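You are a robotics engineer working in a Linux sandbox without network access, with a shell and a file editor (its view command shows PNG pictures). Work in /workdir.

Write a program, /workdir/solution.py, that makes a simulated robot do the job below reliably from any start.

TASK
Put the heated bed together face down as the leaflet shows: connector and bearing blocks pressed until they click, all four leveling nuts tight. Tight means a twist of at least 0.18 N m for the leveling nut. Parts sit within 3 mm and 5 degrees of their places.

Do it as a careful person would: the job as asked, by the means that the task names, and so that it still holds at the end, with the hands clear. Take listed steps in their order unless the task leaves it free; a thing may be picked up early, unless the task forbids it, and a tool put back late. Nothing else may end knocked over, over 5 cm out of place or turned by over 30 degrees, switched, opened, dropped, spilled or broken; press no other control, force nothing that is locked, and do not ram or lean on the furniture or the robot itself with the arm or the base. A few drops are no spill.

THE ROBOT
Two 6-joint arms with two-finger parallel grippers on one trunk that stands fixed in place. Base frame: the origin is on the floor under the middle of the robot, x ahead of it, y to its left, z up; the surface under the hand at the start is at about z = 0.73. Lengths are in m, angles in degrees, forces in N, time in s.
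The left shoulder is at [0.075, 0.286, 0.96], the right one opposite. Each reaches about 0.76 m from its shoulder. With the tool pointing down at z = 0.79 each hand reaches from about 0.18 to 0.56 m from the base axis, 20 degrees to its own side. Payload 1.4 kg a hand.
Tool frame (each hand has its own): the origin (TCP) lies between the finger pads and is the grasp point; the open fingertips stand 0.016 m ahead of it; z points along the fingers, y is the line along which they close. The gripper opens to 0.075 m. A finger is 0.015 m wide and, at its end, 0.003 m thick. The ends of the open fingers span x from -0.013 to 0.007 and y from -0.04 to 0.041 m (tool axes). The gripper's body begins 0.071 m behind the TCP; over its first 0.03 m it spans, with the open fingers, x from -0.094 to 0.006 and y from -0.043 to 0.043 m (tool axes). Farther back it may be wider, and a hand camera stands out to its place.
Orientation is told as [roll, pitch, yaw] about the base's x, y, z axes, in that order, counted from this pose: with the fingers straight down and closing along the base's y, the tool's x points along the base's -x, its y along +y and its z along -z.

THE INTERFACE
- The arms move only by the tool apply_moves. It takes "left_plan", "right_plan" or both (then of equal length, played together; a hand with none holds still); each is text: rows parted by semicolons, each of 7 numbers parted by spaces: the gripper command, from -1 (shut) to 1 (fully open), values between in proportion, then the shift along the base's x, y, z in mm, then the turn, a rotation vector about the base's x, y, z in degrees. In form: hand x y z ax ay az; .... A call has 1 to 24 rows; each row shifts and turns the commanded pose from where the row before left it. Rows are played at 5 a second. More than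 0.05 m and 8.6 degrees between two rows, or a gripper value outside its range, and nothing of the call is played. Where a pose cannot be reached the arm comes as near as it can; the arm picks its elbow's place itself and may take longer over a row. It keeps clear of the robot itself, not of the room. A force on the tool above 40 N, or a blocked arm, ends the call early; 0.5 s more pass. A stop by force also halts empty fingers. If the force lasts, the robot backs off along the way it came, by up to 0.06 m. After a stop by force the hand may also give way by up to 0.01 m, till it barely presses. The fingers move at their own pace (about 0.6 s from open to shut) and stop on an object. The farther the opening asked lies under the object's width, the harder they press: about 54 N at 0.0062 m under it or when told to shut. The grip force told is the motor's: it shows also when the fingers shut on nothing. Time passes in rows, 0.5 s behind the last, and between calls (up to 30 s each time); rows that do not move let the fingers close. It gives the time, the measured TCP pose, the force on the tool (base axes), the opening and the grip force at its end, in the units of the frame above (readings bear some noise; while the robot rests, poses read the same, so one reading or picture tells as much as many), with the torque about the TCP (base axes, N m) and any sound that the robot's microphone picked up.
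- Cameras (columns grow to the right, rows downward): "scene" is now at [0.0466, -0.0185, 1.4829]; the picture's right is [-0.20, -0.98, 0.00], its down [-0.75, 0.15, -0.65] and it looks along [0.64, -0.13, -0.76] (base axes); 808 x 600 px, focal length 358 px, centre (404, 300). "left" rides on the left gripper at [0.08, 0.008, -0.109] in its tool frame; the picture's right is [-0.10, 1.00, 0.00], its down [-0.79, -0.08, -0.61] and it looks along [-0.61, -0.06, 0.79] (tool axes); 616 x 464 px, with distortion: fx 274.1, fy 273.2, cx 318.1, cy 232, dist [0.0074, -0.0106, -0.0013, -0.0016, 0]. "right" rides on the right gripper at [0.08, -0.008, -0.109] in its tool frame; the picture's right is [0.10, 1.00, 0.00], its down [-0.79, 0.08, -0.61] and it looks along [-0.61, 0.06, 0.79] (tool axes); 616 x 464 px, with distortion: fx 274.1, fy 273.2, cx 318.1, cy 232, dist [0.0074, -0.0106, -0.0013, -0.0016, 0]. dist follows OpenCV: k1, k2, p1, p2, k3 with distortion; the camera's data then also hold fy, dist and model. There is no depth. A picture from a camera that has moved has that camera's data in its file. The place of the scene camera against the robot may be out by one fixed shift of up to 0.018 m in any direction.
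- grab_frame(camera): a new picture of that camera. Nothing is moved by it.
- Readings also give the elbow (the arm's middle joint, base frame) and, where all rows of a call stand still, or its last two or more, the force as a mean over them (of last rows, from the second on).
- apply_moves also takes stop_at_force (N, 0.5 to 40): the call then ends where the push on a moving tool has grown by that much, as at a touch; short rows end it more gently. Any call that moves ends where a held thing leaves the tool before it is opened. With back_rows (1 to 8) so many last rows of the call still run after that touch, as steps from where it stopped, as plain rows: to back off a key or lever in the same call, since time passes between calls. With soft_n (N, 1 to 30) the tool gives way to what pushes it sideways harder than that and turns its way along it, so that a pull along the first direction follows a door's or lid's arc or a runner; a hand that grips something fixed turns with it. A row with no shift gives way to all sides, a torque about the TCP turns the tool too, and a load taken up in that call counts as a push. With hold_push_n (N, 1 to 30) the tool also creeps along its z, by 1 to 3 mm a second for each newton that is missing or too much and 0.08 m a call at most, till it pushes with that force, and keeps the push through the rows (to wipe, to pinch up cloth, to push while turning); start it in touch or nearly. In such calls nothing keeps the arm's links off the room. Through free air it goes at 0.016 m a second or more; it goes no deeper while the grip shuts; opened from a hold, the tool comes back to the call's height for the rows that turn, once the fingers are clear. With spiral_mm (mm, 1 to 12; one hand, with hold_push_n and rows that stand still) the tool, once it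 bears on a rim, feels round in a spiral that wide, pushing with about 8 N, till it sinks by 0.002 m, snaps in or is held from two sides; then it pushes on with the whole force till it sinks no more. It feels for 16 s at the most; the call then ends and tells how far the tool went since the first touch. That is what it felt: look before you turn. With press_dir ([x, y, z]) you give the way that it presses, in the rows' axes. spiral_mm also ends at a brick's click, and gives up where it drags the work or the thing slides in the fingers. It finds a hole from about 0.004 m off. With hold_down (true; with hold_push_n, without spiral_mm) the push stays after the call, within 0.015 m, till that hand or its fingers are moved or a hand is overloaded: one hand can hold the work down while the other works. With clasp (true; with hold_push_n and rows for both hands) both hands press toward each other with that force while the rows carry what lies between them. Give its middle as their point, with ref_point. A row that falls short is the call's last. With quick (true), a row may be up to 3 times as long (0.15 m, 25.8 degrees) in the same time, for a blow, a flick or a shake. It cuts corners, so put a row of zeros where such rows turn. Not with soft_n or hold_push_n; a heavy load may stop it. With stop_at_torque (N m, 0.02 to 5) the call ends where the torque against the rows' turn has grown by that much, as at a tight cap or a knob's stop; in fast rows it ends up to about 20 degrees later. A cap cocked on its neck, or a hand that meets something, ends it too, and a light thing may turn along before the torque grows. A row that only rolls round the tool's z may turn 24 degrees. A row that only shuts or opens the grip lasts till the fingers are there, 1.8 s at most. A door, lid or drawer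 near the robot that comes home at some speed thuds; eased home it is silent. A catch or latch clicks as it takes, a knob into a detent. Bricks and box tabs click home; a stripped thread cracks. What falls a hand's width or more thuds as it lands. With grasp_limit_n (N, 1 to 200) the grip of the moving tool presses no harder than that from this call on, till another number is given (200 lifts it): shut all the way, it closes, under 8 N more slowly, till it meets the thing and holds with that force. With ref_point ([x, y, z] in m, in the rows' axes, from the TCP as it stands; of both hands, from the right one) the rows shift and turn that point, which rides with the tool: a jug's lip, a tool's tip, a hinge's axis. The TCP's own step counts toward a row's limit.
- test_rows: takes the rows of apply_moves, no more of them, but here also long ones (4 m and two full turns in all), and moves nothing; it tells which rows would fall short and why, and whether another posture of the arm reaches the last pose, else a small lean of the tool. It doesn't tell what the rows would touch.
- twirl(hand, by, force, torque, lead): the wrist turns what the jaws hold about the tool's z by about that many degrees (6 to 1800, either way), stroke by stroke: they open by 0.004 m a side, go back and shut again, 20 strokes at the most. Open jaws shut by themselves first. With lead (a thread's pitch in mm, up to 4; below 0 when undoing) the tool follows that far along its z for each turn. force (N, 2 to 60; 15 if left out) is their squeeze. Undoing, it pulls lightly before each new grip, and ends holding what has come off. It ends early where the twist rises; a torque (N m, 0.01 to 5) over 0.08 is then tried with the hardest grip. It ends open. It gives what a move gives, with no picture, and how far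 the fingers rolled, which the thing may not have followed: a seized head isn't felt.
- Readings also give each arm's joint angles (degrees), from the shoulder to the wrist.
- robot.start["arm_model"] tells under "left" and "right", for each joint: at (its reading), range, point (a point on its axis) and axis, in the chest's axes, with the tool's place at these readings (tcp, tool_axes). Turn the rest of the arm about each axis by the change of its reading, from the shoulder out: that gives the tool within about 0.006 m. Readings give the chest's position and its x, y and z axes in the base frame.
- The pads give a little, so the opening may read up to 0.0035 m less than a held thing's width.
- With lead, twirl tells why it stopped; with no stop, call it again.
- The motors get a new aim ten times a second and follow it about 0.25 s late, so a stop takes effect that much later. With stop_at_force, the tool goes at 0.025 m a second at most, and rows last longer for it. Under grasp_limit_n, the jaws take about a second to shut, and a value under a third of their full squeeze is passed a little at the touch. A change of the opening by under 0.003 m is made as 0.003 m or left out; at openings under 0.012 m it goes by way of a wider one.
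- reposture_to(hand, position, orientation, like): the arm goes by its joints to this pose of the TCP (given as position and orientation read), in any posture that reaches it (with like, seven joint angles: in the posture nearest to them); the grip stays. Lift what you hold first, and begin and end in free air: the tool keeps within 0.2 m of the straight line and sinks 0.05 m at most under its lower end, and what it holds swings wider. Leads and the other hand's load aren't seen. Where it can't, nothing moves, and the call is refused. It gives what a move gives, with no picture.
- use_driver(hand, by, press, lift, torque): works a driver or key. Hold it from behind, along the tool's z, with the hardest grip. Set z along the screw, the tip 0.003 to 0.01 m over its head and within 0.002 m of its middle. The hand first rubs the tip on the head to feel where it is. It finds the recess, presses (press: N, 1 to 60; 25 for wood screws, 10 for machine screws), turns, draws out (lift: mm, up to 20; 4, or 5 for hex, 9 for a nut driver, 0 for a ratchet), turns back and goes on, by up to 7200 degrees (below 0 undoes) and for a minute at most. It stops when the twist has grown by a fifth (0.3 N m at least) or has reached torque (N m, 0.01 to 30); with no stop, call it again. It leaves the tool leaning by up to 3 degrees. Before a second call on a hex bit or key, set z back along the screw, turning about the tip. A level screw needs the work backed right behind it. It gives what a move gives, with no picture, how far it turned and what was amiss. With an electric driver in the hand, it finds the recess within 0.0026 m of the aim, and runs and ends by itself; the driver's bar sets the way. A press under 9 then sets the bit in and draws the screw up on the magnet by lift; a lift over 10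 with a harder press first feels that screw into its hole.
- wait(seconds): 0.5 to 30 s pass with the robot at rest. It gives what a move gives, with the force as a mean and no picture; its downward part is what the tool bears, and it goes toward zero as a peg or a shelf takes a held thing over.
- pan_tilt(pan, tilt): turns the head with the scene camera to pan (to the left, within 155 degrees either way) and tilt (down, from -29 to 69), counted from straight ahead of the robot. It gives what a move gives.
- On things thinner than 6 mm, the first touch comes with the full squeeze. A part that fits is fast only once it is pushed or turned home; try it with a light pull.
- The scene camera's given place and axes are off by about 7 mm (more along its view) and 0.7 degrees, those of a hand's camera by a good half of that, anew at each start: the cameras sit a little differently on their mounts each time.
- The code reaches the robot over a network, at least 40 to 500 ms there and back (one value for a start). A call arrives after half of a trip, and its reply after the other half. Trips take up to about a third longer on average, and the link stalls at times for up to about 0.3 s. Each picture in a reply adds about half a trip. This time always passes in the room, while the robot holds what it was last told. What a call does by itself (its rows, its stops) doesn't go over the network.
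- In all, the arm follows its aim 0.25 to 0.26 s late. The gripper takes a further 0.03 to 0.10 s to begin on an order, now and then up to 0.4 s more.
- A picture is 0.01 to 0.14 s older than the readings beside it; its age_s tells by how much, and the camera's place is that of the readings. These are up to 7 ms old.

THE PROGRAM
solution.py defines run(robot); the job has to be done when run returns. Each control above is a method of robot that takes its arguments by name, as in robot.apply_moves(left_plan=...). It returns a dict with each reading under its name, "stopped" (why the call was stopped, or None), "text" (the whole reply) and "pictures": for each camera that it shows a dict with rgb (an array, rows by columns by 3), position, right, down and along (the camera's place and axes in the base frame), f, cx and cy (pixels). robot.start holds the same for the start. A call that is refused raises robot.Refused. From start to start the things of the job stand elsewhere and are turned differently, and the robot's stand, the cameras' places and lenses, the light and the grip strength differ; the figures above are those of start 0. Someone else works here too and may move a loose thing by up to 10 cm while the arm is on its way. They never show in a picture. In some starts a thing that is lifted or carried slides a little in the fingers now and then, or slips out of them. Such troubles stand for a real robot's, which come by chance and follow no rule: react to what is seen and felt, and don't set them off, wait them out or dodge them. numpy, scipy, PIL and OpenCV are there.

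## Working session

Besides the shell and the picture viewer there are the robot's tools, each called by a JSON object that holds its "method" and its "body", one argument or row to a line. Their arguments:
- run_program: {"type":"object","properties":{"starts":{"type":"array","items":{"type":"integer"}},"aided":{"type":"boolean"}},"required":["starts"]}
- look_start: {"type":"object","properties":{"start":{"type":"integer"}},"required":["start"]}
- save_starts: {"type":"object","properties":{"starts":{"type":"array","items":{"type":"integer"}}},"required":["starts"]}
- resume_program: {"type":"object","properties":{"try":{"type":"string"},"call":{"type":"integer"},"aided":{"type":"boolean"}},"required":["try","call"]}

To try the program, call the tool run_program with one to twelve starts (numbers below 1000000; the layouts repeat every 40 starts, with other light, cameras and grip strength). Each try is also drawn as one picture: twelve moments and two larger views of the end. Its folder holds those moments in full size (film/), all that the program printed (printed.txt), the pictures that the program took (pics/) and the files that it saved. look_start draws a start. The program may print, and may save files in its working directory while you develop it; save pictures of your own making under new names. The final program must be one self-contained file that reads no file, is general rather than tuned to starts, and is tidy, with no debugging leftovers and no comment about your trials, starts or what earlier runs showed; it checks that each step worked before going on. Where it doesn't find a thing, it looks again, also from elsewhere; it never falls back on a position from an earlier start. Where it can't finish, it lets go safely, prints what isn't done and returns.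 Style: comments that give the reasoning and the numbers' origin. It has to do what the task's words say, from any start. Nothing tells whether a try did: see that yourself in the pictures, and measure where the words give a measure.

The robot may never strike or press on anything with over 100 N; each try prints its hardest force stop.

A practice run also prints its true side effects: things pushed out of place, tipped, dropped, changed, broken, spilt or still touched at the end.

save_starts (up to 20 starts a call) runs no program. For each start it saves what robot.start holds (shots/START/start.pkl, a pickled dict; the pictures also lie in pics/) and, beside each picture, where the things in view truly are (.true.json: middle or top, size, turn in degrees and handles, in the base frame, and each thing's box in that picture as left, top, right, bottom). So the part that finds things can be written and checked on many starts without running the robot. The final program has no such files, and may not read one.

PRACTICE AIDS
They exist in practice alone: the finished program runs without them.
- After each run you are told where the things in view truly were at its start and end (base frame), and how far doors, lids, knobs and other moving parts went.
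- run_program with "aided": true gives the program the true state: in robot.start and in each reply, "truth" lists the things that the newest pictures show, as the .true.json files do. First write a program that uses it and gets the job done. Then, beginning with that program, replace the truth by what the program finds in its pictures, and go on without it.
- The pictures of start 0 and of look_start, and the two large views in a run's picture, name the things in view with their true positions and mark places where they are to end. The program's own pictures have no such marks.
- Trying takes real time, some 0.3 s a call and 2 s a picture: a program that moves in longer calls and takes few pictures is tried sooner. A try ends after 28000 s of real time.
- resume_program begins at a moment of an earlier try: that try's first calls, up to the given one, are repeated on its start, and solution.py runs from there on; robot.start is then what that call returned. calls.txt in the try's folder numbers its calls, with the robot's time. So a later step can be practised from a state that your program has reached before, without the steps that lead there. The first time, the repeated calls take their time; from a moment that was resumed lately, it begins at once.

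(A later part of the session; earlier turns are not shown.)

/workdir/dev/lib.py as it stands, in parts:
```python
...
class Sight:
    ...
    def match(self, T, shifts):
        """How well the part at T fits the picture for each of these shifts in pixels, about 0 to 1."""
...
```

```bash
cd /workdir; sed -n 187,345p runs/035_start2/log.txt | cut -c1-170 | awk 'NR<62 || NR>125'
```

```text
===== 742.1 bearing block final cost 1.78 right from [ 613.2 -247.7  753. ] 2.28 to [ 481.3 -205.2  768. ] 0.0 tilts 19.36 18.0 [-2.8  0.  22.6] 32.0 [10. 43. 89. 50. 20.
  take bearing block 0.64 [ 2.   0.8 -0.9  0.5  0.1 -0. ] 37 open 60.0 room 12.0 gap [  3.   -2.6 -28.9   0.5   0.3  -0.4] #522 TRUE-mine [-1.7  0.8  1.9] tilt 0 yaw 1
  take bearing block 0.61 [ 0.3 -0.6 -0.1 -0.1  0.1 -0.8] 28 open 60.0 room 12.0 gap [-0.6 -0.3 -0.5 -0.7  0.5 -0.8] #530 TRUE-mine [-2.2  0.9  2.1] tilt 0 yaw 2
  shut 31.6 32.0 30.5
   look 0.64 29  moved [ 0.2  0.  -0.6  0.   0.  -0.1] 0 #533 TRUE-mine [-2.9  0.3  2.7] tilt 0 yaw 1
   look 0.63 156  moved [0. 0. 0. 0. 0. 0.] 1 #539 TRUE-mine [ 0.4 -2.4  2.8] tilt 1 yaw 1
   look 0.62 142  moved [0. 0. 0. 0. 0. 0.] 0 #547 TRUE-mine [ 0.4 -2.5  3. ] tilt 1 yaw 1
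   look 0.61 144  moved [0. 0. 0. 0. 0. 0.] 0 #549 TRUE-mine [-0.1 -1.9  3.1] tilt 1 yaw 1
  try 904.4 looks 3 miss [-0.5  0.1  0.  -0.2 -0.1  1. ] height 3.44
   look 0.62 139 S moved [0. 0. 0. 0. 0. 0.] 0 #553 TRUE-mine [-0.1 -1.9  3.6] tilt 1 yaw 1
  at [-0.1  0.7  3.9  0.2 -0.3  0.3] read [0.5 0.7 3.2] [-0.3, 0.0, 7.1]
   depth fix [-0.   0.1 -0.1]
  press 10 True [-0.1, -0.4, 15.1] [-0.1  0.1  0.1 -0.  -0.3  0. ] []
  press 16 True [-1.6, 0.5, 19.6] [ 0.1  0.1  0.2 -0.1 -0.4  0. ] []
  press 22 True [-1.9, -0.9, 25.5] [-0.   0.2  0.4 -0.1 -0.4  0. ] []
  press 28 True [-3.0, 0.1, 29.2] [-0.   0.7  0.6 -0.1 -0.5  0.1] []
  press 34 True [-4.4, 0.8, 34.4] [ 0.   0.8  0.6 -0.1 -0.6  0.2] []
TEXT #559 923.0 apply_moves ['stopped in row 3 (right hand): the arm was blocked; the commanded pose is now the measured one']
  press 41 False [-0.4, 0.4, 5.9] [ 0.   0.   0.1 -0.2 -0.2  0.3] []
   look 0.61 143 S moved [0. 0. 0. 0. 0. 0.] 1 #560 TRUE-mine [ 0.9 -2.   2.8] tilt 1 yaw 0
  at [-0.1  0.6  3.7 -0.1 -0.   0.6] read [0.  0.6 2.1] [-0.4, 0.4, 5.9]
   look 0.59 147  moved [0. 0. 0. 0. 0. 0.] 1 #563 TRUE-mine [ 0.3 -2.1  3.5] tilt 1 yaw 0
   look 0.61 152  moved [0. 0. 0. 0. 0. 0.] 0 #568 TRUE-mine [ 0.8 -2.7  3.5] tilt 1 yaw 1
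  try 932.6 looks 2 miss [ 0.3  0.1  0.  -0.2 -0.3  1.5] height 3.99
   look 0.62 141 S moved [0. 0. 0. 0. 0. 0.] 0 #572 TRUE-mine [ 1.  -1.8  2.8] tilt 1 yaw 0
  at [ 0.8  0.6  3.7  0.2 -0.5  0.6] read [1.1 0.6 3.4] [-3.1, -0.4, 4.4]
   look 0.61 149  moved [0. 0. 0. 0. 0. 0.] 1 #574 TRUE-mine [ 1.1 -2.7  3.3] tilt 1 yaw 0
   look 0.6 150  moved [0. 0. 0. 0. 0. 0.] 0 #579 TRUE-mine [ 0.5 -2.4  2.9] tilt 1 yaw 0
   look 0.59 147  moved [0. 0. 0. 0. 0. 0.] 0 #582 TRUE-mine [ 1.  -1.8  3. ] tilt 1 yaw 1
  try 954.3 looks 3 miss [-0.5 -0.2  0.   0.9 -0.4 -0.9] height 2.52
   look 0.6 144 S moved [0. 0. 0. 0. 0. 0.] 0 #586 TRUE-mine [ 0.7 -1.8  3.5] tilt 1 yaw 0
  at [ 0.8  0.5  4.   1.1 -0.5 -1.4] read [0.7 0.5 3.5] [-1.5, -0.7, 5.4]
   look 0.62 145  moved [0. 0. 0. 0. 0. 0.] 1 #588 TRUE-mine [ 1.1 -2.4  3.3] tilt 2 yaw 0
   look 0.62 145  moved [0. 0. 0. 0. 0. 0.] 0 #594 TRUE-mine [ 0.8 -2.2  3.2] tilt 1 yaw 1
  try 974.0 looks 2 miss [-0.2  0.1  0.  -0.2 -0.   0.1] height 3.27
   look 0.61 144 S moved [0. 0. 0. 0. 0. 0.] 0 #598 TRUE-mine [ 0.9 -2.3  3.7] tilt 1 yaw 1
  at [-0.7  0.7  3.8 -0.  -0.3 -0.7] read [-0.6  0.7  3.4] [-2.7, -0.9, 5.6]
   depth fix [-0.1  0.5 -0.4]
  press 10 True [-1.7, -0.9, 12.7] [-0.   0.1  0.1 -0.  -0.2  0. ] []
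  press 16 True [-2.9, 0.1, 19.7] [ 0.   0.1  0.1 -0.  -0.4  0. ] []
  press 22 True [-2.1, -0.9, 25.8] [-0.1  0.1  0.4 -0.1 -0.4 -0. ] []
  press 28 True [-1.3, -0.4, 29.8] [ 0.   0.8  0.5 -0.1 -0.5  0. ] []
TEXT #603 991.7 apply_moves ['stopped in row 3 (right hand): the arm was blocked; the commanded pose is now the measured one']
  press 34 False [-0.3, 0.1, 7.5] [-0.   0.1  0.  -0.1 -0.1  0.1] []
TEXT #604 993.5 apply_moves ['stopped in row 5 (right hand): the force on the tool passed its limit at 43 N (the readings are from after the stop); the commanded pose is 
  press 41 False [0.4, -0.1, 7.5] [-0.1  0.1 -0.  -0.  -0.2  0.2] []
   look 0.59 139 S moved [0. 0. 0. 0. 0. 0.] 1 #605 TRUE-mine [ 0.8 -2.8  3.2] tilt 1 yaw 0
  at [-0.3  0.5  3.3 -0.2 -0.2 -0.5] read [-0.8  0.5  2.4] [0.4, -0.1, 7.5]
   look 0.6 141  moved [0. 0. 0. 0. 0. 0.] 1 #608 TRUE-mine [-0.  -2.9  3.8] tilt 1 yaw 0
   look 0.64 140  moved [0. 0. 0. 0. 0. 0.] 0 #614 TRUE-mine [ 0.4 -3.   3.7] tilt 1 yaw 0
   look 0.65 147  moved [0. 0. 0. 0. 0. 0.] 0 #616 TRUE-mine [ 0.5 -2.7  3.7] tilt 1 yaw 0
  try 1006.6 looks 3 miss [-0.   0.3  0.  -0.3 -0.3  0.9] height 4.8
   look 0.62 135 S moved [0. 0. 0. 0. 0. 0.] 0 #620 TRUE-mine [ 0.5 -3.8  3.3] tilt 1 yaw 0
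  at [ 1.1  2.   3.2 -0.  -0.6 -0. ] read [1.  2.5 3.1] [-1.4, -0.8, 5.4]
   depth fix [ 0.1 -0.8  0.6]
  press 10 True [-1.4, -0.7, 13.8] [ 0.   0.1  0.1 -0.1 -0.2  0. ] []
  press 16 True [-0.4, -0.5, 20.7] [ 0.   0.1  0.2 -0.2 -0.4 -0. ] []
  press 22 True [-1.6, -0.4, 25.4] [-0.   0.1  0.5 -0.2 -0.4  0. ] []
  press 28 True [-2.7, -1.2, 29.1] [ 0.   0.7  0.6 -0.2 -0.5  0. ] []
  press 34 True [-3.7, -1.2, 34.8] [-0.   0.8  0.6 -0.2 -0.6  0.2] []
  press 41 True [1.3, 0.0, 9.0] [-0.1 -0.1  0.2 -0.2 -0.2  0.2] []
  press 41 False [-0.8, 0.6, 7.8] [ 0.1  0.   0.1 -0.1 -0.2  0.5] []
   look 0.62 131 S moved [0. 0. 0. 0. 0. 0.] 1 #751 TRUE-mine [ 0.8 -3.   4. ] tilt 3 yaw -0
  at [ 0.3  2.5  3.5 -0.  -0.   1.3] read [-1.2  2.8  2.5] [-0.8, 0.6, 7.8]
TROUBLE the bearing block does not go on @ do do mount put_on fit_block start_on 1223.6 assemble do
   look 0.55 20  moved [0. 0. 0. 0. 0. 0.] 1 #756 TRUE-mine [-5.2  4.5  4.4] tilt 2 yaw 0
  set [-2.9 -0.6 -1.4  0.3  0.6 -0. ]
examine bearing block False 0.53 [ 610.4 -248.4  751.6] [ 606.5 -246.3  753.9] tilt 0.2 #767 TRUE-mine [-0.8 -0.   0.1] tilt 0 yaw -1
  in place? carriage 0.91 [ 0.4  0.7  0.3  0.  -0.1  0.1] 193 #774 TRUE-mine [0. 1. 1.] tilt 0 yaw 0
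spots bearing block [(0.82, 608, -245), (0.54, 323, -18)]
spots leveling nut [(0.96, 503, -315), (0.94, 370, -225), (0.94, 665, -58), (0.9, 430, -358), (0.5, 583, 597), (0.5, 528, -133)]
SAVED c07_788 call 788 cpu 80.22
===== 1293.7 bearing block final cost 1.78 right from [ 606.5 -246.3  753.9] 0.2 to [ 481.9 -204.8  768. ] 0.0 tilts 17.94 18.0 [-2.8  0.  22.6] 32.0 [ 13.  45.  86.  54.
  take bearing block 0.59 [ 0.2 -0.1 -0.1 -0.1 -1.5 -0.4] 28 open 60.0 room 12.7 gap [  0.9   3.3 -26.3  -0.1  -1.7  -0.5] #792 TRUE-mine [-0.7 -3.2  0.2] tilt 0 yaw -1
  take bearing block 0.49 [ 0.7 -2.9 -0.1 -0.3 -0.8 -0.1] 40 open 60.0 room 12.7 gap [-0.6 -3.6 -2.  -2.1 -0.3 -0.1] #799 TRUE-mine [-1.1 -0.5  0.3] tilt 0 yaw -1
  shut 31.6 32.0 33.8
   look 0.55 41  moved [ 0.6 -0.2  0.1 -0.5 -0.8  0.2] 0 #803 TRUE-mine [-1.6 -0.4  1.5] tilt 0 yaw -1
   look 0.62 142  moved [0. 0. 0. 0. 0. 0.] 1 #808 TRUE-mine [-0.3  1.3  0.7] tilt 3 yaw -1
   look 0.61 112  moved [0. 0. 0. 0. 0. 0.] 0 #815 TRUE-mine [1.1 0.9 0.3] tilt 4 yaw -1
   look 0.6 110  moved [0. 0. 0. 0. 0. 0.] 0 #817 TRUE-mine [0.6 0.7 0.2] tilt 4 yaw -1
  try 1335.1 looks 3 miss [ 0.1  0.1  0.  -0.7  0.6  0. ] height 3.33
   look 0.55 118 S moved [0. 0. 0. 0. 0. 0.] 0 #819 TRUE-mine [0.2 1.  1. ] tilt 4 yaw -1
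  at [ 1.1 -0.3  1.5 -1.1  0.1 -0. ] read [ 1.3 -1.1  1.3] [-2.4, -0.8, 4.7]
   depth fix [-0.1  0.8  0.6]
  press 10 True [-1.9, -0.9, 12.3] [-0.1  0.2  0.  -0.1  0.  -0. ] []
  press 16 True [-1.6, 0.6, 18.4] [-0.   0.2  0.1 -0.2 -0.2 -0. ] []
  press 22 True [-2.5, 0.8, 23.9] [ 0.   0.3  0.1 -0.2 -0.5 -0.2] []
TEXT #823 1344.4 apply_moves ['heard: snap']
  press 28 True [-5.3, 0.8, 29.0] [ 0.2  1.   0.4 -0.3 -0.8 -0.7] ['snap']
SAVED c08_826 call 826 cpu 83.99
===== 1349.3 bearing block final cost 1.1 right from [322.4 -12.3 742.3] 0.63 to [ 476.7 -159.9  768. ] 0.0 tilts 18.29 18.0 [-0.  -2.8 22.6] 26.0 [18. 39. 97. 29. -1. -9
  take bearing block 0.58 [-0.5  0.3 -0.3 -0.3  0.3 -2.5] 0 open 54.0 room 12.43 gap [ -2.3   0.3 -25.5  -0.3   0.3  -2. ] #831 TRUE-mine [ 1.8  0.5 -0. ] tilt 0 yaw 2
  take bearing block 0.48 [ 0.9 -0.4 -0.1  0.2 -0.   1.9] 0 open 54.0 room 12.43 gap [ 0.7 -0.3 -0.8 -0.9 -0.8  1.9] #838 TRUE-mine [0.9 0.9 0.1] tilt 0 yaw 0
  shut 25.4 26.0 30.9
   look 0.62 0  moved [-0.1 -0.1 -0.  -0.2 -0.   0.1] 0 #841 TRUE-mine [0.7 1.4 1.1] tilt 0 yaw -1
```

```bash
cd /workdir; for s in 17 18 13; do echo "--- $s"; awk '/=====.*bearing block final/{c++} c==1' runs/035_start$s/log.txt | grep -v "  press [123]\|^TEXT\|  try" | awk '/  look/ && !/ S /{n++; if(n>2) next} {print}' | cut -c1-150 | sed 's/moved \[0. 0. 0. 0. 0. 0.\]//' | awk 'NR<=22 || /TROUBLE|in place|examine/'; done
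```

```text
--- 17
===== 696.1 bearing block final cost 1.16 right from [ 477.6 -257.2  754.9] 0.29 to [462.2   8.2 768. ] 0.0 tilts 17.73 18.0 [-0.  -2.8 22.6] 26.0 [38
  take bearing block 0.59 [ 0.5 -1.5 -0.6  0.1 -0.6  1.7] 0 open 54.0 room 12.5 gap [  1.5  -1.7 -26.1   0.   -0.4   1.7] #500 TRUE-mine [ 0.4 -0.  -0
  take bearing block 0.57 [ 0.   0.2 -0.   0.3  0.7 -0.1] 0 open 54.0 room 12.5 gap [ 0.2 -0.5  0.6  0.8  0.6 -0.4] #504 TRUE-mine [ 0.2 -0.2 -0.3] ti
  shut 25.5 26.0 34.7
   look 0.64 0  moved [-0.   0.3 -0.2  0.3  1.   0. ] 0 #507 TRUE-mine [-0.  -0.4  1. ] tilt 1 yaw -1
   look 0.68 166  moved [-0.6 -0.1 -1.6  0.   2.2 -0. ] 1 #513 TRUE-mine [-0.5 -0.9  1.1] tilt 4 yaw -0
   look 0.57 154 S  0 #521 TRUE-mine [-0.4 -0.9  2.4] tilt 6 yaw -1
  at [-0.1  0.5  1.1 -0.2  0.6  0.7] read [-0.4  0.9  1.3] [-0.4, -1.2, 2.2]
   depth fix [ 0.  0. -0.]
  press 41 False [2.0, 0.3, 7.2] [ 0.1  0.5 -0.2  0.2 -0.  -0.1] []
   look 0.6 146 S  1 #528 TRUE-mine [-0.4 -1.2  2.5] tilt 4 yaw -1
  at [ 0.2  0.5 -0.  -0.2  0.6  0.5] read [-0.6  2.7 -2.4] [2.0, 0.3, 7.2]
   look 0.62 146 S  0 #538 TRUE-mine [-0.7 -0.9  1.7] tilt 4 yaw -1
  at [-0.1  0.4  0.8  0.3  0.9  0.7] read [-0.3  0.5  1.2] [-1.6, -2.3, 2.9]
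   depth fix [ 0.   0.1 -0.1]
  press 41 False [0.3, 0.2, 9.0] [ 0.1  0.7 -0.6  0.7 -0.1 -0. ] []
   look 0.62 149 S  1 #545 TRUE-mine [-0.8 -1.2  2.8] tilt 3 yaw -1
  at [ 0.1  0.4 -0.3  1.   1.4  0.9] read [-0.5  2.5 -2.1] [0.3, 0.2, 9.0]
   look 0.65 142 S  0 #558 TRUE-mine [-0.2 -0.9  1. ] tilt 5 yaw 0
  at [ 2.2  0.8  6.5  0.  -0.5 -0.1] read [2.5 1.  5.8] [-1.6, -1.0, 4.8]
   look 0.62 131 S  0 #568 TRUE-mine [-0.6 -1.6  2.1] tilt 4 yaw -0
  at [-0.4  0.6  0.4  0.8  0.8  0.5] read [-1.3  0.4  0.9] [-1.3, -1.2, 2.2]
TROUBLE the bearing block does not go on @ do do mount put_on fit_block start_on 1179.6 assemble do
examine bearing block False 0.58 [ 475.9 -257.7  753.4] [ 474.7 -258.1  754.2] tilt 0.29 #715 TRUE-mine [-1.4  2.7 -0.2] tilt 0 yaw 0
  in place? carriage 0.92 [-0.9 -0.6  0.1 -0.1  0.1  0.1] 218 #723 TRUE-mine [-1. -0.  1.] tilt 0 yaw 0
--- 18
===== 921.1 bearing block final cost 1.0 right from [ 481.4 -334.2  751.2] 0.1 to [ 433.  -161.5  768. ] 0.0 tilts 12.07 12.0 [-0.  -1.9 22.8] 26.0 [2
  take bearing block 0.67 [ 3.4  1.1 -0.3  0.   0.1  0.1] 119 open 54.0 room 13.0 gap [  3.5   0.5 -24.6  -0.2   0.2   0.1] #507 TRUE-mine [-2.3 -0.2 
  take bearing block 0.71 [ 1.  -1.1  0.1 -0.4 -0.3 -1.6] 86 open 54.0 room 13.0 gap [-0.1 -0.6 -0.3 -1.   0.2 -1.6] #510 TRUE-mine [-3.3  0.3  3.1] t
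  shut 25.3 26.0 34.8
   look 0.71 87  moved [-0.2  0.2  0.2  0.3 -0.3  0.1] 0 #513 TRUE-mine [-2.7 -0.2  2.8] tilt 0 yaw -0
   look 0.65 150   1 #518 TRUE-mine [ 0.7 -2.2  3.1] tilt 1 yaw -1
   look 0.56 157 S  0 #523 TRUE-mine [ 1.1 -2.4  3.1] tilt 1 yaw -1
  at [ 0.3  1.3  3.4  0.5 -0.5  0.1] read [0.3 2.3 1.6] [-2.5, -0.5, 4.7]
   depth fix [ 0.  -0.2  0.1]
  press 41 False [-0.5, 0.6, 9.0] [-0.1  0.1 -0.1  0.1  0.1  0. ] []
   look 0.59 163 S  1 #530 TRUE-mine [ 1.2 -2.4  3.1] tilt 0 yaw -1
  at [ 0.2  1.3  3.4  0.4 -0.4  0.1] read [0.3 2.7 0.9] [-0.5, 0.6, 9.0]
   look 0.58 162 S  0 #540 TRUE-mine [ 0.6 -2.7  3. ] tilt 0 yaw -1
  at [ 0.4  0.8  3.5  0.7 -0.5  0.2] read [0.4 1.  3.4] [-1.5, -0.3, 5.6]
   depth fix [ 0.  -0.3  0.2]
  press 41 False [0.3, 0.8, 8.9] [ 0.   0.1 -0.   0.1  0.1 -0. ] []
   look 0.58 156 S  1 #547 TRUE-mine [ 0.7 -2.4  2.9] tilt 0 yaw -1
  at [ 0.2  0.8  3.6  0.6 -0.5  0.2] read [0.3 1.9 2.3] [0.3, 0.8, 8.9]
   look 0.58 157 S  0 #560 TRUE-mine [ 0.8 -2.   2.8] tilt 0 yaw -0
  at [ 0.8  1.   3.7  1.  -0.7 -0.6] read [0.7 0.8 3.3] [-2.5, -0.6, 5.2]
   look 0.58 169 S  0 #573 TRUE-mine [ 1.  -2.3  3.6] tilt 1 yaw -1
  at [-1.   1.6  3.9  1.7 -0.2 -0.2] read [-0.8  1.6  3.5] [-2.3, -0.2, 5.5]
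TROUBLE the bearing block does not go on @ do do mount put_on fit_block start_on 1396.5 assemble do
examine bearing block False 0.58 [ 481.2 -335.3  750.1] [ 477.8 -336.2  753.9] tilt 0.05 #744 TRUE-mine [0.2 0.4 0.1] tilt 0 yaw 1
  in place? carriage 0.88 [ 0.4  0.2  0.1  0.   0.  -0.1] 238 #751 TRUE-mine [1. 1. 1.] tilt 0 yaw 0
--- 13
===== 968.1 bearing block final cost 1.59 right from [ 603.6 -402.5  753.9] 0.36 to [ 453.1 -104.8  768. ] 0.0 tilts 24.21 24.0 [-3.7  0.  22.2] 32.0 
  take bearing block 0.64 [ 0.5 -0.9 -1.2 -0.3  0.  -1.3] 0 open 60.0 room 12.66 gap [  0.8  -1.1 -26.1  -0.2   0.1  -1.5] #607 TRUE-mine [-2.  -0.5  
  take bearing block 0.56 [-1.2 -0.8 -0.2  0.3  0.2 -1.4] 0 open 60.0 room 12.66 gap [ 0.1 -0.8  0.9 -0.2  0.5 -1.4] #615 TRUE-mine [-0.9  0.4  1.5] t
  shut 31.5 32.0 32.6
   look 0.61 0  moved [ 1.   0.3 -0.4  0.4  0.9 -0.1] 0 #618 TRUE-mine [-2.2  0.6  1.9] tilt 0 yaw -1
   look 0.84 153  moved [-0.9  0.  -1.6  0.   3.5  0.1] 1 #624 TRUE-mine [-0.4  0.2  0.6] tilt 1 yaw -1
   look 0.73 138 S  0 #635 TRUE-mine [-0.5 -1.   0.7] tilt 5 yaw -1
  at [-0.1  0.4  1.8 -0.1  0.5  0.1] read [-0.7  0.6  0.7] [-2.0, 0.3, 3.7]
   depth fix [ 0.   0.1 -0. ]
  press 41 False [-0.1, -1.2, 7.8] [ 0.1  0.2  0.1 -0.  -0.1 -0.1] []
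   look 0.72 103 S  1 #642 TRUE-mine [-0.3  1.3  1. ] tilt 5 yaw -1
  at [-2.3  0.4  1.5 -0.3  0.  -0.2] read [-1.4  1.6 -1.4] [-0.1, -1.2, 7.8]
   look 0.75 131 S  0 #654 TRUE-mine [-0.8 -0.5  0.6] tilt 5 yaw -1
  at [-0.5  0.2  1.9  0.6  0.4 -0.8] read [0.2 0.8 1. ] [-2.4, -1.1, 3.2]
   depth fix [ 0.   0.4 -0.2]
  press 41 False [-0.4, -1.7, 9.0] [-0.   0.2  0.1 -0.  -0.2  0.2] []
   look 0.72 138 S  1 #661 TRUE-mine [-0.8 -0.9  0.6] tilt 5 yaw -0
  at [-0.1  0.2  0.9  0.6  0.4 -0.6] read [-0.8  1.5 -1.5] [-0.4, -1.7, 9.0]
   look 0.73 140 S  0 #675 TRUE-mine [-0.6 -0.4  0.9] tilt 5 yaw -1
  at [0.4 0.4 1.6 0.5 0.3 0.5] read [0.5 1.8 0.7] [-1.3, -1.2, 3.1]
   depth fix [-0.  -0.3  0.1]
  press 41 False [0.2, -0.9, 9.2] [ 0.   0.5  0.1  0.2 -0.3 -0. ] []
TROUBLE the bed plate is no longer where it was @ do do mount put_on fit_block start_on line_up 1416.3 assemble do
examine bearing block False 0.66 [ 603.2 -402.   753.4] [ 604.9 -402.8  751.9] tilt 89.9 #854 TRUE-mine [-22.7 -15.8   2.1] tilt 0 yaw 73
  in place? carriage 0.92 [ 0.1  0.1 -0.2  0.   0.3  0.6] 225 #866 TRUE-mine [ 0. -0.  1.] tilt 0 yaw 1
examine bearing block False 0.61 [ 371.3 -217.9  752.8] [ 371.9 -218.7  754.3] tilt 0.6 #922 TRUE-mine [ 0.  -0.5 -0.3] tilt 0 yaw -1
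```

```bash
cd /workdir; cat src/75_handling.py
```

```text
# ---------------------------------------------------------------------------
# Taking and setting down. Squeezes are in N: a light one first, so that a part is
# centred rather than flipped; a firm one, in which parts do not slide; and the
# hardest, for pressing.
# ---------------------------------------------------------------------------

LIGHT, FIRM, HARDEST = 10, 35, 200
TCP, TIPS = np.zeros(3), np.array([0, 0, 16 * MM])


def grips_it(arm, width):
    """The pads give by up to 3.5 mm; a part that sits askew reads a little wider."""
    return -5 * MM < arm.opening - width < 2.5 * MM


def hover_over(arm, terrain, T, opening, least):
    """Brings the open hand over T, at least that high and with 9 mm of room, which a glide's end needs."""
    heights = least + np.arange(0, 50, 4) * MM
    ways = [shifted(T, height * UP) for height in heights if arm.solve(shifted(T, height * UP), -RESERVE) is not None]
    if not ways:
        raise Trouble(f"the {arm.side} hand does not reach {T[:3, 3].round(2)}")
    travel(arm, arm.reach(ways[np.minimum(terrain.room(ways, opening), 9 * MM).argmax()]), exact=True)


def descend(arm, T, room):
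    """Straight down to T. A glide may stray by some mm; with less room than that the way is made in pulses."""
    if room > 9 * MM:
        straight(arm, T, free=True)
    else:
        for height in np.arange(-arm.gap(T, TCP)[2], 3 * MM, -5 * MM):
            arm.aim(shifted(T, height * UP), TCP, (max(0.4 * room, MM), rad(3), rad(3)), (-2 * MM, 2 * MM), 4)
    settle(arm, T)


def settle(arm, T):
    arm.aim(T, TCP, (1.2 * MM, rad(2.5), rad(2.5)), (-1.2 * MM, 0.9 * MM), 5)


def fit_held(sight, expected, point, fresh, swings):
    """The pose of a part that is pinched at that point of its own, and how well it fits. The pads leave it two
    ways to move: to slide between them, and to swing about the closing line. fresh: they have just shut on it.
    swings: from which to search the whole length of the pads."""
    closing, pinch = sight.view.tool[:3, 1], apply(expected, point)
    level = unit(np.cross(closing, UP))
    axes = np.array([level, closing, np.cross(level, closing)]).T  # level between the pads, across them, up
    doubt = functools.partial(spread, axes=axes, lever=apply(expected, sight.shape.centre) - pinch)
    if fresh:  # it still stands on the table
        starts = [shifted(expected, axes @ (a, b, 0) * MM) for a in np.arange(-3, 3.1, 0.75) for b in range(-2, 3)]
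        start = max(starts, key=lambda T: sight.score(T) - 0.015 * norm((T - expected)[:3, 3]) / MM)
        return refine([sight], start, doubt((0.7, 1, 0.3), (0.4, 1, 0.4)), reaches=(3, 2, 1.5))
    # What lies behind the part draws its edges this way and that, so only a clear gain counts.
    score, (T, better) = sight.score(expected), refine([sight], expected, doubt((0.05, 0.3, 0.4), (0.2, 1, 0.2)))
    fits = [(score + 0.09, expected, score), (better + 0.04, T, better)]
    for swing in swings:
        swung = turned(expected, rot(closing * swing), pinch)
        start = max((shifted(swung, axes[:, 2] * slide) for slide in np.arange(-9, 6.1, 0.75) * MM), key=sight.score)
        T, score = refine([sight], start, doubt((0.1, 0.5, 1), (0.2, 2, 0.2)), reaches=(3, 2, 1.5))
        change = difference(T @ pose(p=point), expected @ pose(p=point))
        fits.append((score - 0.007 * (deg(norm(change[3:])) + norm(change[:3]) / MM), T, score))
    return max(fits, key=lambda fit: fit[0])[1:]


class Hold:
    """A part in a hand. seen: its pose in the hand camera's axes, which no error of the arm's model touches."""

    def __init__(self, cell, part, carry):
        self.cell, self.part, self.carry, self.arm, self.kind = cell, part, carry, carry.arm, part.kind
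        # The squeeze has turned the part square to the pads and centred it, more exactly than a picture tells.
        T = inverse(self.arm.tool()) @ part.pose
        pinch, square = apply(T, carry.point), turn_onto(T[:3, :3] @ carry.tool[:3, 1], np.eye(3)[1])
        self.on_tool = shifted(turned(T, square, pinch), -pinch * (0, 1, 0))
        self.seen = inverse(self.arm.camera()) @ self.pose
        self.view = self.first_score = None
        self.earlier_sounds = len(cell.sounds)

    @property
    def snapped(self):
        """Whether the part has been heard to snap in, and not to pop out again."""
        return self.cell.sounds[self.earlier_sounds:][-1:] in (["snap"], ["click"])

    @property
    def pose(self):
        return self.arm.tool() @ self.on_tool

    @property
    def point(self):
        return self.on_tool[:3, 3]

    def tool_for(self, T):
        return T @ inverse(self.on_tool)

    def suits(self, tool, terrain):
        """Whether the hand reaches that pose and has room there."""
        return self.arm.solve(tool, -RESERVE) is not None and terrain.room([tool], self.carry.width)[0] > -MM

    def look(self, slid=False, **options):
        """Measures the part in the fingers, and the plate in the same picture. Gives the part's pose.
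        slid: it may have slid or swung, being carried or pressed."""
        if not grips_it(self.arm, self.carry.width):
            raise Trouble(f"the {self.kind.name} has slipped out of the fingers")
        fresh, swings = self.view is None, []
        view = self.view = self.cell.look(self.arm, [(self.kind.shape, self.pose)], **options)
        sight, expected = Sight(view, self.kind, self.cell.assembly()), view.pose @ self.seen
        if not fresh:  # chance edges can pass for a swung part, so that is tried only if it fits less well than it did
            kept = sight.score(expected) / self.first_score
            swings = rad(np.arange(-27, 28, 9)) if kept < 0.5 + 0.25 * slid else [0.0] * slid
        T, score = fit_held(sight, expected, self.carry.point, fresh, swings)
        self.first_score = self.first_score or max(score, FITS)
        shot(view, self.kind, T, f'{score:.2f} {view.on_plate}')  #D
        P('   look', score, view.on_plate, 'S' * options.get('strained', 0), 'moved', sighted(self, difference(T, expected)), len(swings), truth_gap(self.cell, Part(self.kind, T)))  #D
        if score < 0.15:
            raise Trouble(f"the {self.kind.name} does not sit in the fingers as it should")
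        self.seen, self.part.pose = inverse(view.pose) @ T, T
        if options.get("strained"):
            self.on_tool = self.on_tool @ inverse(expected) @ T
        else:
            self.on_tool = inverse(self.arm.tool()) @ T
        return T

    def misjudged(self, off, doubt):
        """A picture tells the part's distance from the camera only to some 1.5 mm. Touching something tells more:
        off is how far it was last seen from where it must be, doubt how well that is known in x, y and z (mm).
        Gives the slide along the line of sight that makes up for it."""
        ray, weights = unit(self.part.centre - self.view.eye), np.array(doubt, float) ** -2
        return ray * np.clip(-(ray * weights) @ off / ((ray * weights) @ ray + 1.5 ** -2), -4 * MM, 4 * MM)

    def correct(self, slide):
        self.part.pose = shifted(self.part.pose, slide)
        self.seen = inverse(self.view.pose) @ self.part.pose
        self.on_tool = shifted(self.on_tool, self.view.tool[:3, :3].T @ slide)
        P('   depth fix', slide * 1e3)  #D

    def travel(self, tool):
        travel(self.arm, self.arm.reach(tool), apply(self.on_tool, self.kind.shape.corners), exact=True)

    def lift(self, height):
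        """Straight up, or down, by that much."""
        if self.snapped:
            raise Trouble(f"the {self.kind.name} is fast, and would take the bed along")
        return straight(self.arm, shifted(self.arm.tool(), height * UP), 4 * MM)

    def let_go(self):
        """Opens as far as there is room, and leaves straight upwards. The part has to be entered where it is."""
        opening, _ = Terrain(self.cell.things()).best_opening(self.arm.tool(), self.carry.width)
        self.arm.set_opening(opening)
        self.cell.hold = None
        rise(self.arm, 35 * MM)


def take(cell, part, carry):
    """Picks the part up. It is measured once more from above, as it may have been moved, and from between the
    fingers, where the camera's own place no longer matters."""
    arm, kind, part.pose = cell.use(carry.arm), part.kind, carry.start
    terrain = Terrain(cell.things(), carry.bold)
    opening, room = terrain.best_opening(part.pose @ carry.tool, carry.width)
    arm.set_opening(opening, LIGHT)
    cell.doubtful.append(part)
    tips = hand_points(part.pose @ carry.tool, opening)[:, 2].min()
    hover_over(arm, terrain, part.pose @ carry.tool, opening, highest(kind, part.pose) + 5 * MM - tips)
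    for above in (True, False):
        view = cell.look(arm)
        doubt = spread((2, 2, 0.3), (0.5, 0.5, 3)) if above else spread((1.5, 1.5, 0.1), (0.3, 0.3, 2))
        sights = [Sight(view, kind, cell.assembly())]
        starts = [part.pose, *likely_poses(sights, [part.pose[:3, :3]], part.centre, (9 if above else 5) * MM, 1)]
        (T, score), other = (refine(sights, start, doubt) for start in starts)
        T, score = other if other[1] > score + 0.05 else (T, score)
        P('  take', kind.name, score, mmdeg(difference(T, part.pose)), view.on_plate, 'open', opening * 1e3, 'room', room * 1e3, 'gap', mmdeg(arm.gap(T @ carry.tool, TCP)), truth_gap(cell, Part(kind, T))); shot(view, kind, T, f'take {score:.2f}')  #D
        if above and score < 0.3:
            raise Trouble(f"the {kind.name} is no longer where it was")
        if score > 0.3:
            part.pose = T
        if above:
            descend(arm, part.pose @ carry.tool, room)
    settle(arm, part.pose @ carry.tool)
    arm.set_opening(0)
    arm.set_opening(0, FIRM)
    P('  shut', arm.opening * 1e3, carry.width * 1e3, arm.reading('grip_force'))  #D
    if not grips_it(arm, carry.width):
        arm.set_opening(opening)
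        raise Trouble(f"the fingers did not get hold of the {kind.name}")
    cell.loose.remove(part)
    hold = cell.hold = Hold(cell, part, carry)
    hold.look()
    rise(arm, 25 * MM)
    return hold


def set_down(hold, goal):
    """Sets the part down at that pose, with the hand as it was planned, and makes sure how it came to lie."""
    cell, arm, kind = hold.cell, hold.arm, hold.kind
    planned, terrain = goal @ hold.carry.tool, Terrain(cell.things())
    hold.travel(shifted(planned, 20 * MM * UP))
    with contextlib.suppress(Trouble):  # however it sits, this is the way to put it right
        hold.look(slid=True)
    # If the part has swung in the fingers, the hand makes up for that as far as it has room.
    swing = rotvec(hold.tool_for(goal)[:3, :3] @ planned[:3, :3].T)
    for share in (1, 0.6, 0.3, 0):
        tool = turned(planned, rot(share * swing), goal[:3, 3])
        tool = shifted(tool, (lowest(kind, goal) - lowest(kind, tool @ hold.on_tool)) * UP)
        if hold.suits(tool, terrain):
            break
    straight(arm, shifted(tool, 6 * MM * UP), 5 * MM)
    arm.aim(tool, hold.point, (3 * MM, rad(2), rad(8)), (1.5 * MM, 6 * MM), 4)
    arm.lower(3 * MM - arm.gap(tool, hold.point)[2], hold.point)
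    P('  set', mmdeg(difference(hold.pose, goal)))  #D
    hold.part.pose = hold.pose
    cell.loose.append(hold.part)
    cell.doubtful.append(hold.part)
    hold.let_go()
    cell.loose.remove(hold.part)
    part = examine(cell, kind, hold.part.centre, thorough=True)
    if part is None:
        raise Trouble(f"the {kind.name} is not where it was set down")
    return part
```

```bash
cd /workdir; grep -n "def truth_gap" -A22 dev/tools.py; for s in 17 13; do echo "--- $s"; awk '/=====.*bearing block final/{c++} c==1' runs/035_start$s/log.txt | cut -c1-150 | sed 's/moved \[0. 0. 0. 0. 0. 0.\]//' | sed -n 5,24p; done; echo; awk '/=====.*bearing block final/{c++} c==2' runs/035_start17/log.txt | cut -c1-150 | sed 's/moved \[0. 0. 0. 0. 0. 0.\]//' | head -22
```

```text
21:def truth_gap(cell,part):
22-    r=ROBOT[0]; tag=f'#{r.calls}' if r else ''
23-    tr=[t for t in (r.truth if r else []) if 'size' in t]
24-    for t in tr:
25-        if t['name']=='heated bed plate': TRUE['W']=pose(rot_z(rad(t['yaw'])),(*t['centre'][:2],PLATE_Z))
26-    tr=[t for t in tr if KEY[part.kind] in t['name']]
27-    if not tr or 'W' not in TRUE: return tag
28-    T=TRUE['W']@inverse(cell.plate)@part.pose; c=apply(T,part.kind.shape.centre); t=min(tr,key=lambda t:norm(c-t['centre']))
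29-    per=deg(part.kind.period) or 1
30-    return f"{tag} TRUE-mine {(t['centre']-c)*1e3} tilt {t['tilt']} yaw {(t['yaw']-deg(heading(T))+per/2)%per-per/2:.0f}"
31-class Counted:
32-    def __init__(s,robot): s._r=robot; s.calls=0; s.start=s.start0=robot.start; s.Refused=robot.Refused; s.last=None; s.truth=[]; s.time=0
33-    def __getattr__(s,n):
34-        f=getattr(s._r,n)
35-        def g(**k):
36-            s.calls+=1; r=s.last=f(**k); s.time=r.get('time',s.time)
37-            if r.get('pictures') and 'truth' in r: s.truth=r['truth']
38-            t=[l for l in r['text'].split('\n') if not l.startswith(('left','right','time','chest','head','stops so'))]
39-            if (t or r['stopped']) and n!='grab_frame': P('TEXT',f'#{s.calls}',r.get('time'),n,t)
40-            return r
41-        return g
42-def named(): return {**{k.name:k for k in KINDS},**{'shape '+k.name:k.shape for k in KINDS},'rails':RAILS}
43-class Pk(pickle.Pickler):
--- 17
   look 0.64 0  moved [-0.   0.3 -0.2  0.3  1.   0. ] 0 #507 TRUE-mine [-0.  -0.4  1. ] tilt 1 yaw -1
   look 0.68 166  moved [-0.6 -0.1 -1.6  0.   2.2 -0. ] 1 #513 TRUE-mine [-0.5 -0.9  1.1] tilt 4 yaw -0
   look 0.6 147   0 #517 TRUE-mine [ 0.2 -0.8  1.2] tilt 6 yaw -0
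   look 0.59 141   0 #519 TRUE-mine [-0.5 -0.7  0.9] tilt 6 yaw -0
  try 919.7 looks 3 miss [ 0.   0.3  0.  -0.6  0.3  0.5] height 3.61
   look 0.57 154 S  0 #521 TRUE-mine [-0.4 -0.9  2.4] tilt 6 yaw -1
  at [-0.1  0.5  1.1 -0.2  0.6  0.7] read [-0.4  0.9  1.3] [-0.4, -1.2, 2.2]
   depth fix [ 0.  0. -0.]
  press 10 True [1.9, 1.1, 12.0] [ 0.   0.2  0.1  0.1 -0.1  0. ] []
  press 16 True [2.3, 1.4, 18.4] [ 0.   0.3  0.2  0.2 -0.1 -0. ] []
  press 22 True [1.2, 0.4, 22.9] [ 0.1  0.5  0.5  0.3 -0.1  0. ] []
  press 28 True [1.0, 0.0, 26.8] [ 0.1  1.1  0.5  0.4 -0.1 -0. ] []
TEXT #526 929.8 apply_moves ['stopped in row 3 (right hand): the arm was blocked; the commanded pose is now the measured one']
  press 34 False [-0.8, -1.0, 6.9] [ 0.  -0.   0.4 -0.3  0.  -0. ] []
TEXT #527 931.6 apply_moves ['stopped in row 6 (right hand): the arm was blocked; the commanded pose is now the measured one']
  press 41 False [2.0, 0.3, 7.2] [ 0.1  0.5 -0.2  0.2 -0.  -0.1] []
   look 0.6 146 S  1 #528 TRUE-mine [-0.4 -1.2  2.5] tilt 4 yaw -1
  at [ 0.2  0.5 -0.  -0.2  0.6  0.5] read [-0.6  2.7 -2.4] [2.0, 0.3, 7.2]
   look 0.65 156   1 #531 TRUE-mine [-1.2 -0.4  1.3] tilt 3 yaw -0
   look 0.67 163   0 #536 TRUE-mine [-0.7 -1.1  0.9] tilt 5 yaw -1
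--- 13
   look 0.61 0  moved [ 1.   0.3 -0.4  0.4  0.9 -0.1] 0 #618 TRUE-mine [-2.2  0.6  1.9] tilt 0 yaw -1
   look 0.84 153  moved [-0.9  0.  -1.6  0.   3.5  0.1] 1 #624 TRUE-mine [-0.4  0.2  0.6] tilt 1 yaw -1
   look 0.78 148   0 #631 TRUE-mine [-0.6 -0.7  1.4] tilt 5 yaw -1
   look 0.77 149   0 #633 TRUE-mine [-0.6 -0.1  1.4] tilt 5 yaw -1
  try 1098.0 looks 3 miss [-0.5 -0.3  0.  -0.4  0.5 -0. ] height 4.13
   look 0.73 138 S  0 #635 TRUE-mine [-0.5 -1.   0.7] tilt 5 yaw -1
  at [-0.1  0.4  1.8 -0.1  0.5  0.1] read [-0.7  0.6  0.7] [-2.0, 0.3, 3.7]
   depth fix [ 0.   0.1 -0. ]
  press 10 True [2.4, 0.3, 14.6] [ 0.   0.4  0.   0.  -0.2 -0. ] []
  press 16 True [2.3, -0.1, 19.3] [ 0.1  0.4  0.3  0.3 -0.2 -0.1] []
  press 22 True [1.9, 1.1, 23.2] [ 0.   0.6  0.4  0.3 -0.2 -0.1] []
  press 28 True [2.1, 2.1, 27.4] [ 0.   1.3  0.4  0.4 -0.2 -0.1] []
  press 34 True [3.1, 2.4, 32.5] [ 0.1  1.5  0.4  0.4 -0.2 -0.1] []
TEXT #641 1110.1 apply_moves ['stopped in row 3 (right hand): the arm was blocked; the commanded pose is now the measured one']
  press 41 False [-0.1, -1.2, 7.8] [ 0.1  0.2  0.1 -0.  -0.1 -0.1] []
   look 0.72 103 S  1 #642 TRUE-mine [-0.3  1.3  1. ] tilt 5 yaw -1
  at [-2.3  0.4  1.5 -0.3  0.  -0.2] read [-1.4  1.6 -1.4] [-0.1, -1.2, 7.8]
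   look 0.78 137   1 #645 TRUE-mine [-0.5 -0.8  0.9] tilt 4 yaw -1
   look 0.8 154   0 #648 TRUE-mine [-0.6 -1.   1.2] tilt 4 yaw -1
   look 0.79 139   0 #651 TRUE-mine [-0.5 -0.7  0.7] tilt 5 yaw -0

===== 1247.6 bearing block final cost 1.59 right from [ 474.7 -258.1  754.2] 0.29 to [461.4   7.9 768. ] 0.0 tilts 11.8 12.0 [-1.9  0.  22.8] 32.0 [ 3
  take bearing block 0.64 [ 0.3  1.5 -0.4  0.4 -0.1  0.5] 0 open 60.0 room 12.48 gap [ -0.7   1.5 -26.8   0.4   0.1   0.8] #740 TRUE-mine [-1.3 -0.5  
  take bearing block 0.66 [-0.2  1.  -0.1  0.3 -0.3  1.8] 30 open 60.0 room 12.48 gap [ 0.1  0.4  0.5  0.  -0.3  1.9] #744 TRUE-mine [-0.9 -1.4  0.3] 
  shut 31.5 32.0 32.0
   look 0.75 36  moved [0.9 0.  0.  0.  1.  0. ] 0 #747 TRUE-mine [-1.2 -2.2  1.4] tilt 0 yaw -0
   look 0.72 140   1 #753 TRUE-mine [-3.3 -1.   2.3] tilt 1 yaw -0
   look 0.63 122   0 #761 TRUE-mine [-3.1 -0.6  2.9] tilt 1 yaw -1
  try 1285.6 looks 2 miss [0.2 0.  0.  0.1 0.1 0.9] height 3.58
   look 0.61 141 S  0 #765 TRUE-mine [-3.  -0.4  1.7] tilt 0 yaw -0
  at [-2.2  0.4  4.8 -0.3  0.9  0.1] read [-1.3 -0.1  3.9] [0.2, 0.4, 5.7]
   depth fix [ 1.4 -0.  -1.4]
  press 10 True [0.9, 2.0, 14.2] [-0.   0.1  0.2 -0.1  0.2  0.1] []
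  press 16 True [0.5, 0.4, 16.9] [0.  0.2 0.2 0.  0.3 0.1] []
  press 22 True [0.7, 1.1, 23.9] [0.  0.4 0.5 0.  0.4 0.1] []
  press 28 True [-0.2, 1.0, 27.7] [0.1 1.  0.4 0.1 0.4 0.1] []
TEXT #770 1302.9 apply_moves ['stopped in row 3 (right hand): the arm was blocked; the commanded pose is now the measured one']
  press 34 False [0.0, 0.3, 8.4] [ 0.1  0.1  0.2 -0.1  0.2  0.1] []
TEXT #771 1304.7 apply_moves ['stopped in row 6 (right hand): the arm was blocked; the commanded pose is now the measured one']
  press 41 False [-0.7, -1.1, 8.6] [ 0.   0.6 -0.4  0.5  0.5  0.1] []
   look 0.76 143 S moved [-0.5  0.5 -0.5  0.1  2.3 -0.1] 1 #772 TRUE-mine [-4.4 -0.8  3.7] tilt 1 yaw -0
  at [-1.4  0.9  2.8 -0.   3.6  0. ] read [-2.7  0.5 -1.1] [-0.7, -1.1, 8.6]
   look 0.81 145   1 #775 TRUE-mine [-4.2 -1.3  3.8] tilt 2 yaw 0
```

```bash
cd /workdir; python3 tmp/sh.py 035_start17 507 529 1 3; cat src/15_parts.py | sed -n 1,119p | grep -n -i "block" 
```

```text
62:BLOCK = Kind("bearing block", 2,
69:KINDS = (RELIEF, CONNECTOR, SHORT_SPACER, TALL_SPACER, CARRIAGE, BLOCK, NUT)
71:START_HEIGHTS = {CONNECTOR: 1.5 * MM, BLOCK: 1.5 * MM, NUT: 5 * MM}
```

View /workdir/tmp/m.jpg

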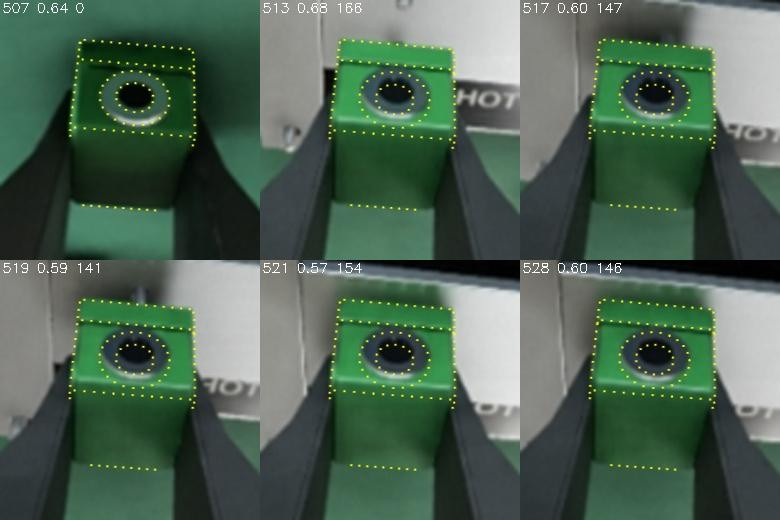

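```bash
cd /workdir; cat > tmp/st1.py <<'E'
import glob,re,sys,numpy as np
np.set_printoptions(precision=1,suppress=True,linewidth=200)
vec=lambda s:np.array(s.split(),float)
for d in sorted(glob.glob('runs/03[2-5]_start*')):
    try: L=open(d+'/log.txt').read().split('\n')
    except: continue
    kind=None
    for i,l in enumerate(L):
        if l.startswith('====='):
            kind=re.search(r'(relief|connector|short|tall|carriage|block|nut)',l).group(1); n=0; prev=None
        m=re.match(r'   look (\S+) (\S+) (S?) moved \[(.*?)\] (\d+) #(\d+) TRUE-mine \[(.*?)\] tilt (\d+)',l)
        if m:
            n+=1; mv=vec(m.group(4)); tm=vec(m.group(7))
            if n>1 and abs(mv).max()>0 and kind in sys.argv[1:]:
                nxt=[re.search(r'tilt (\d+)',x).group(1) for x in L[i+1:i+12] if ' S moved' in x and 'tilt' in x][:1]
                print(d[5:].replace('start',''),kind,m.group(6),'n',n,m.group(3),prev[0],'>',m.group(1),mv,m.group(5),'TM',prev[1],'>',tm,'tilt',m.group(8),nxt)
            prev=(m.group(1),tm)
E
python3 tmp/st1.py block | cut -c1-170 | head -70
```

```text
033_16 block 718 n 3  0.27 > 0.48 [ 1.8  0.  -8.8 -0.9 -7.3 -0.2] 7 TM [ -1.4   1.1 -11.3] > [-1.1  0.8 -1.9] tilt 3 ['6']
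033_16 block 757 n 12  0.46 > 0.65 [-1.6  0.5 -3.5  0.8  6.9 -0. ] 7 TM [-0.8  1.2 -1.9] > [-0.6  0.9  1.9] tilt 5 ['1']
033_24 block 700 n 2  0.54 > 0.73 [-0.6  0.3  0.4  0.1  2.7  0. ] 1 TM [-4.5  2.7  2. ] > [-2.4 -2.5  1.9] tilt 2 ['1']
033_28 block 505 n 5  0.42 > 0.47 [-0.1  0.3  0.5 -0.   0.4 -0. ] 7 TM [ 0.2 -1.6  1.5] > [ 0.2 -2.   1. ] tilt 92 ['93']
033_28 block 650 n 44  0.46 > 0.59 [-0.1  0.3  0.1 -0.9  1.3 -0.1] 1 TM [-0.7 -2.   1.2] > [-1.5  0.3  1.7] tilt 1 []
033_30 block 587 n 2  0.64 > 0.58 [-0.  -0.1  0.6 -0.   0.2  0. ] 1 TM [0.7 2.2 0.8] > [-0.9  0.   0.9] tilt 2 ['1']
033_5 block 596 n 2  0.52 > 0.67 [-0.3 -0.2  0.3 -0.8  1.4 -0. ] 1 TM [-1.2  0.6  1.9] > [-0.  -0.6  1.4] tilt 3 []
033_9 block 125 n 2  0.68 > 0.74 [ 0.   0.1  0.9  0.1 -0.  -0. ] 1 TM [-0.7  1.4  2.1] > [0.2 1.9 0.1] tilt 1 []
033_9 block 802 n 2  0.33 > 0.59 [ 0.3 -0.4 -7.1 -2.  -0.8  0. ] 1 TM [0.8 1.4 1.5] > [1.2 1.4 7.9] tilt 1 []
035_12 block 718 n 5 S 0.66 > 0.75 [-0.3  0.  -0.5 -0.1  1.4  0.1] 0 TM [-1.9  0.8  1.6] > [-1.4  0.9  2.5] tilt 0 []
035_13 block 624 n 2  0.61 > 0.84 [-0.9  0.  -1.6  0.   3.5  0.1] 1 TM [-2.2  0.6  1.9] > [-0.4  0.2  0.6] tilt 1 ['5']
035_13 block 720 n 25 S 0.76 > 0.67 [ 0.2 -0.7 -3.6  0.1 -0.6  0.1] 7 TM [-0.  -0.2  1. ] > [-1.1 -2.9  3.5] tilt 25 ['5']
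035_13 block 779 n 39  0.8 > 0.5 [ 0.4 -0.2 -0.8  0.  -1.5  0.1] 0 TM [ 0.8 -0.4  0.6] > [ 0.4  0.4 -0.4] tilt 5 ['6']
035_13 block 785 n 41  0.49 > 0.75 [-0.8  0.  -1.7  0.2  3.4 -0.1] 1 TM [-0.8 -0.2 -0.4] > [-1.1  0.1  1.2] tilt 6 ['7']
035_13 block 1033 n 2  0.67 > 0.62 [ 0.4  0.  -0.3 -0.  -1.5  0. ] 7 TM [ 0.4 -1.9  1.6] > [-0.4 -0.9 -0.3] tilt 2 ['2']
035_17 block 513 n 2  0.64 > 0.68 [-0.6 -0.1 -1.6  0.   2.2 -0. ] 1 TM [-0.  -0.4  1. ] > [-0.5 -0.9  1.1] tilt 4 ['6']
035_17 block 772 n 5 S 0.61 > 0.76 [-0.5  0.5 -0.5  0.1  2.3 -0.1] 1 TM [-3.  -0.4  1.7] > [-4.4 -0.8  3.7] tilt 1 ['3']
035_17 block 873 n 2  0.64 > 0.6 [-0.   0.  -1.3  0.4 -1.1 -0.1] 1 TM [ 0.  -0.1  1.4] > [-1.4  0.5  2. ] tilt 87 []
035_18 block 704 n 48 S 0.59 > 0.66 [-0.4 -0.1  0.4  0.2  1.7 -0. ] 0 TM [ 0.7 -1.2  2.6] > [ 0.6 -1.1  2.5] tilt 1 ['0']
035_18 block 865 n 2  0.68 > 0.76 [-0.4 -0.2 -0.3  0.1  1.6  0. ] 1 TM [0.4 0.5 0.7] > [0.3 1.2 1.3] tilt 2 ['1']
035_18 block 874 n 3  0.76 > 0.98 [ 0.   0.  -0.1  0.  -0.1  0. ] 0 TM [0.3 1.2 1.3] > [0.3 1.1 1.6] tilt 1 ['1']
035_18 block 876 n 4 S 0.98 > 0.63 [-0.1  0.  -1.1  0.1  0.4 -0. ] 7 TM [0.3 1.1 1.6] > [-0.1  0.5  2.4] tilt 1 []
035_2 block 129 n 2  0.55 > 0.65 [-0.5 -0.  -0.1 -0.   1.8 -0. ] 1 TM [0.  0.1 1.5] > [-1.2 -1.2  1.1] tilt 1 []
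035_2 block 649 n 26  0.59 > 0.65 [ 0.3 -0.1  0.3 -0.1 -1.2  0. ] 0 TM [ 0.8 -3.   3.4] > [ 0.4 -2.7  3.2] tilt 1 ['2']
035_22 block 617 n 2  0.62 > 0.65 [-0.3 -0.   0.3 -0.1  1.3  0.1] 1 TM [0.6 0.3 0.2] > [-0.1 -0.3  0.4] tilt 1 ['1']
```

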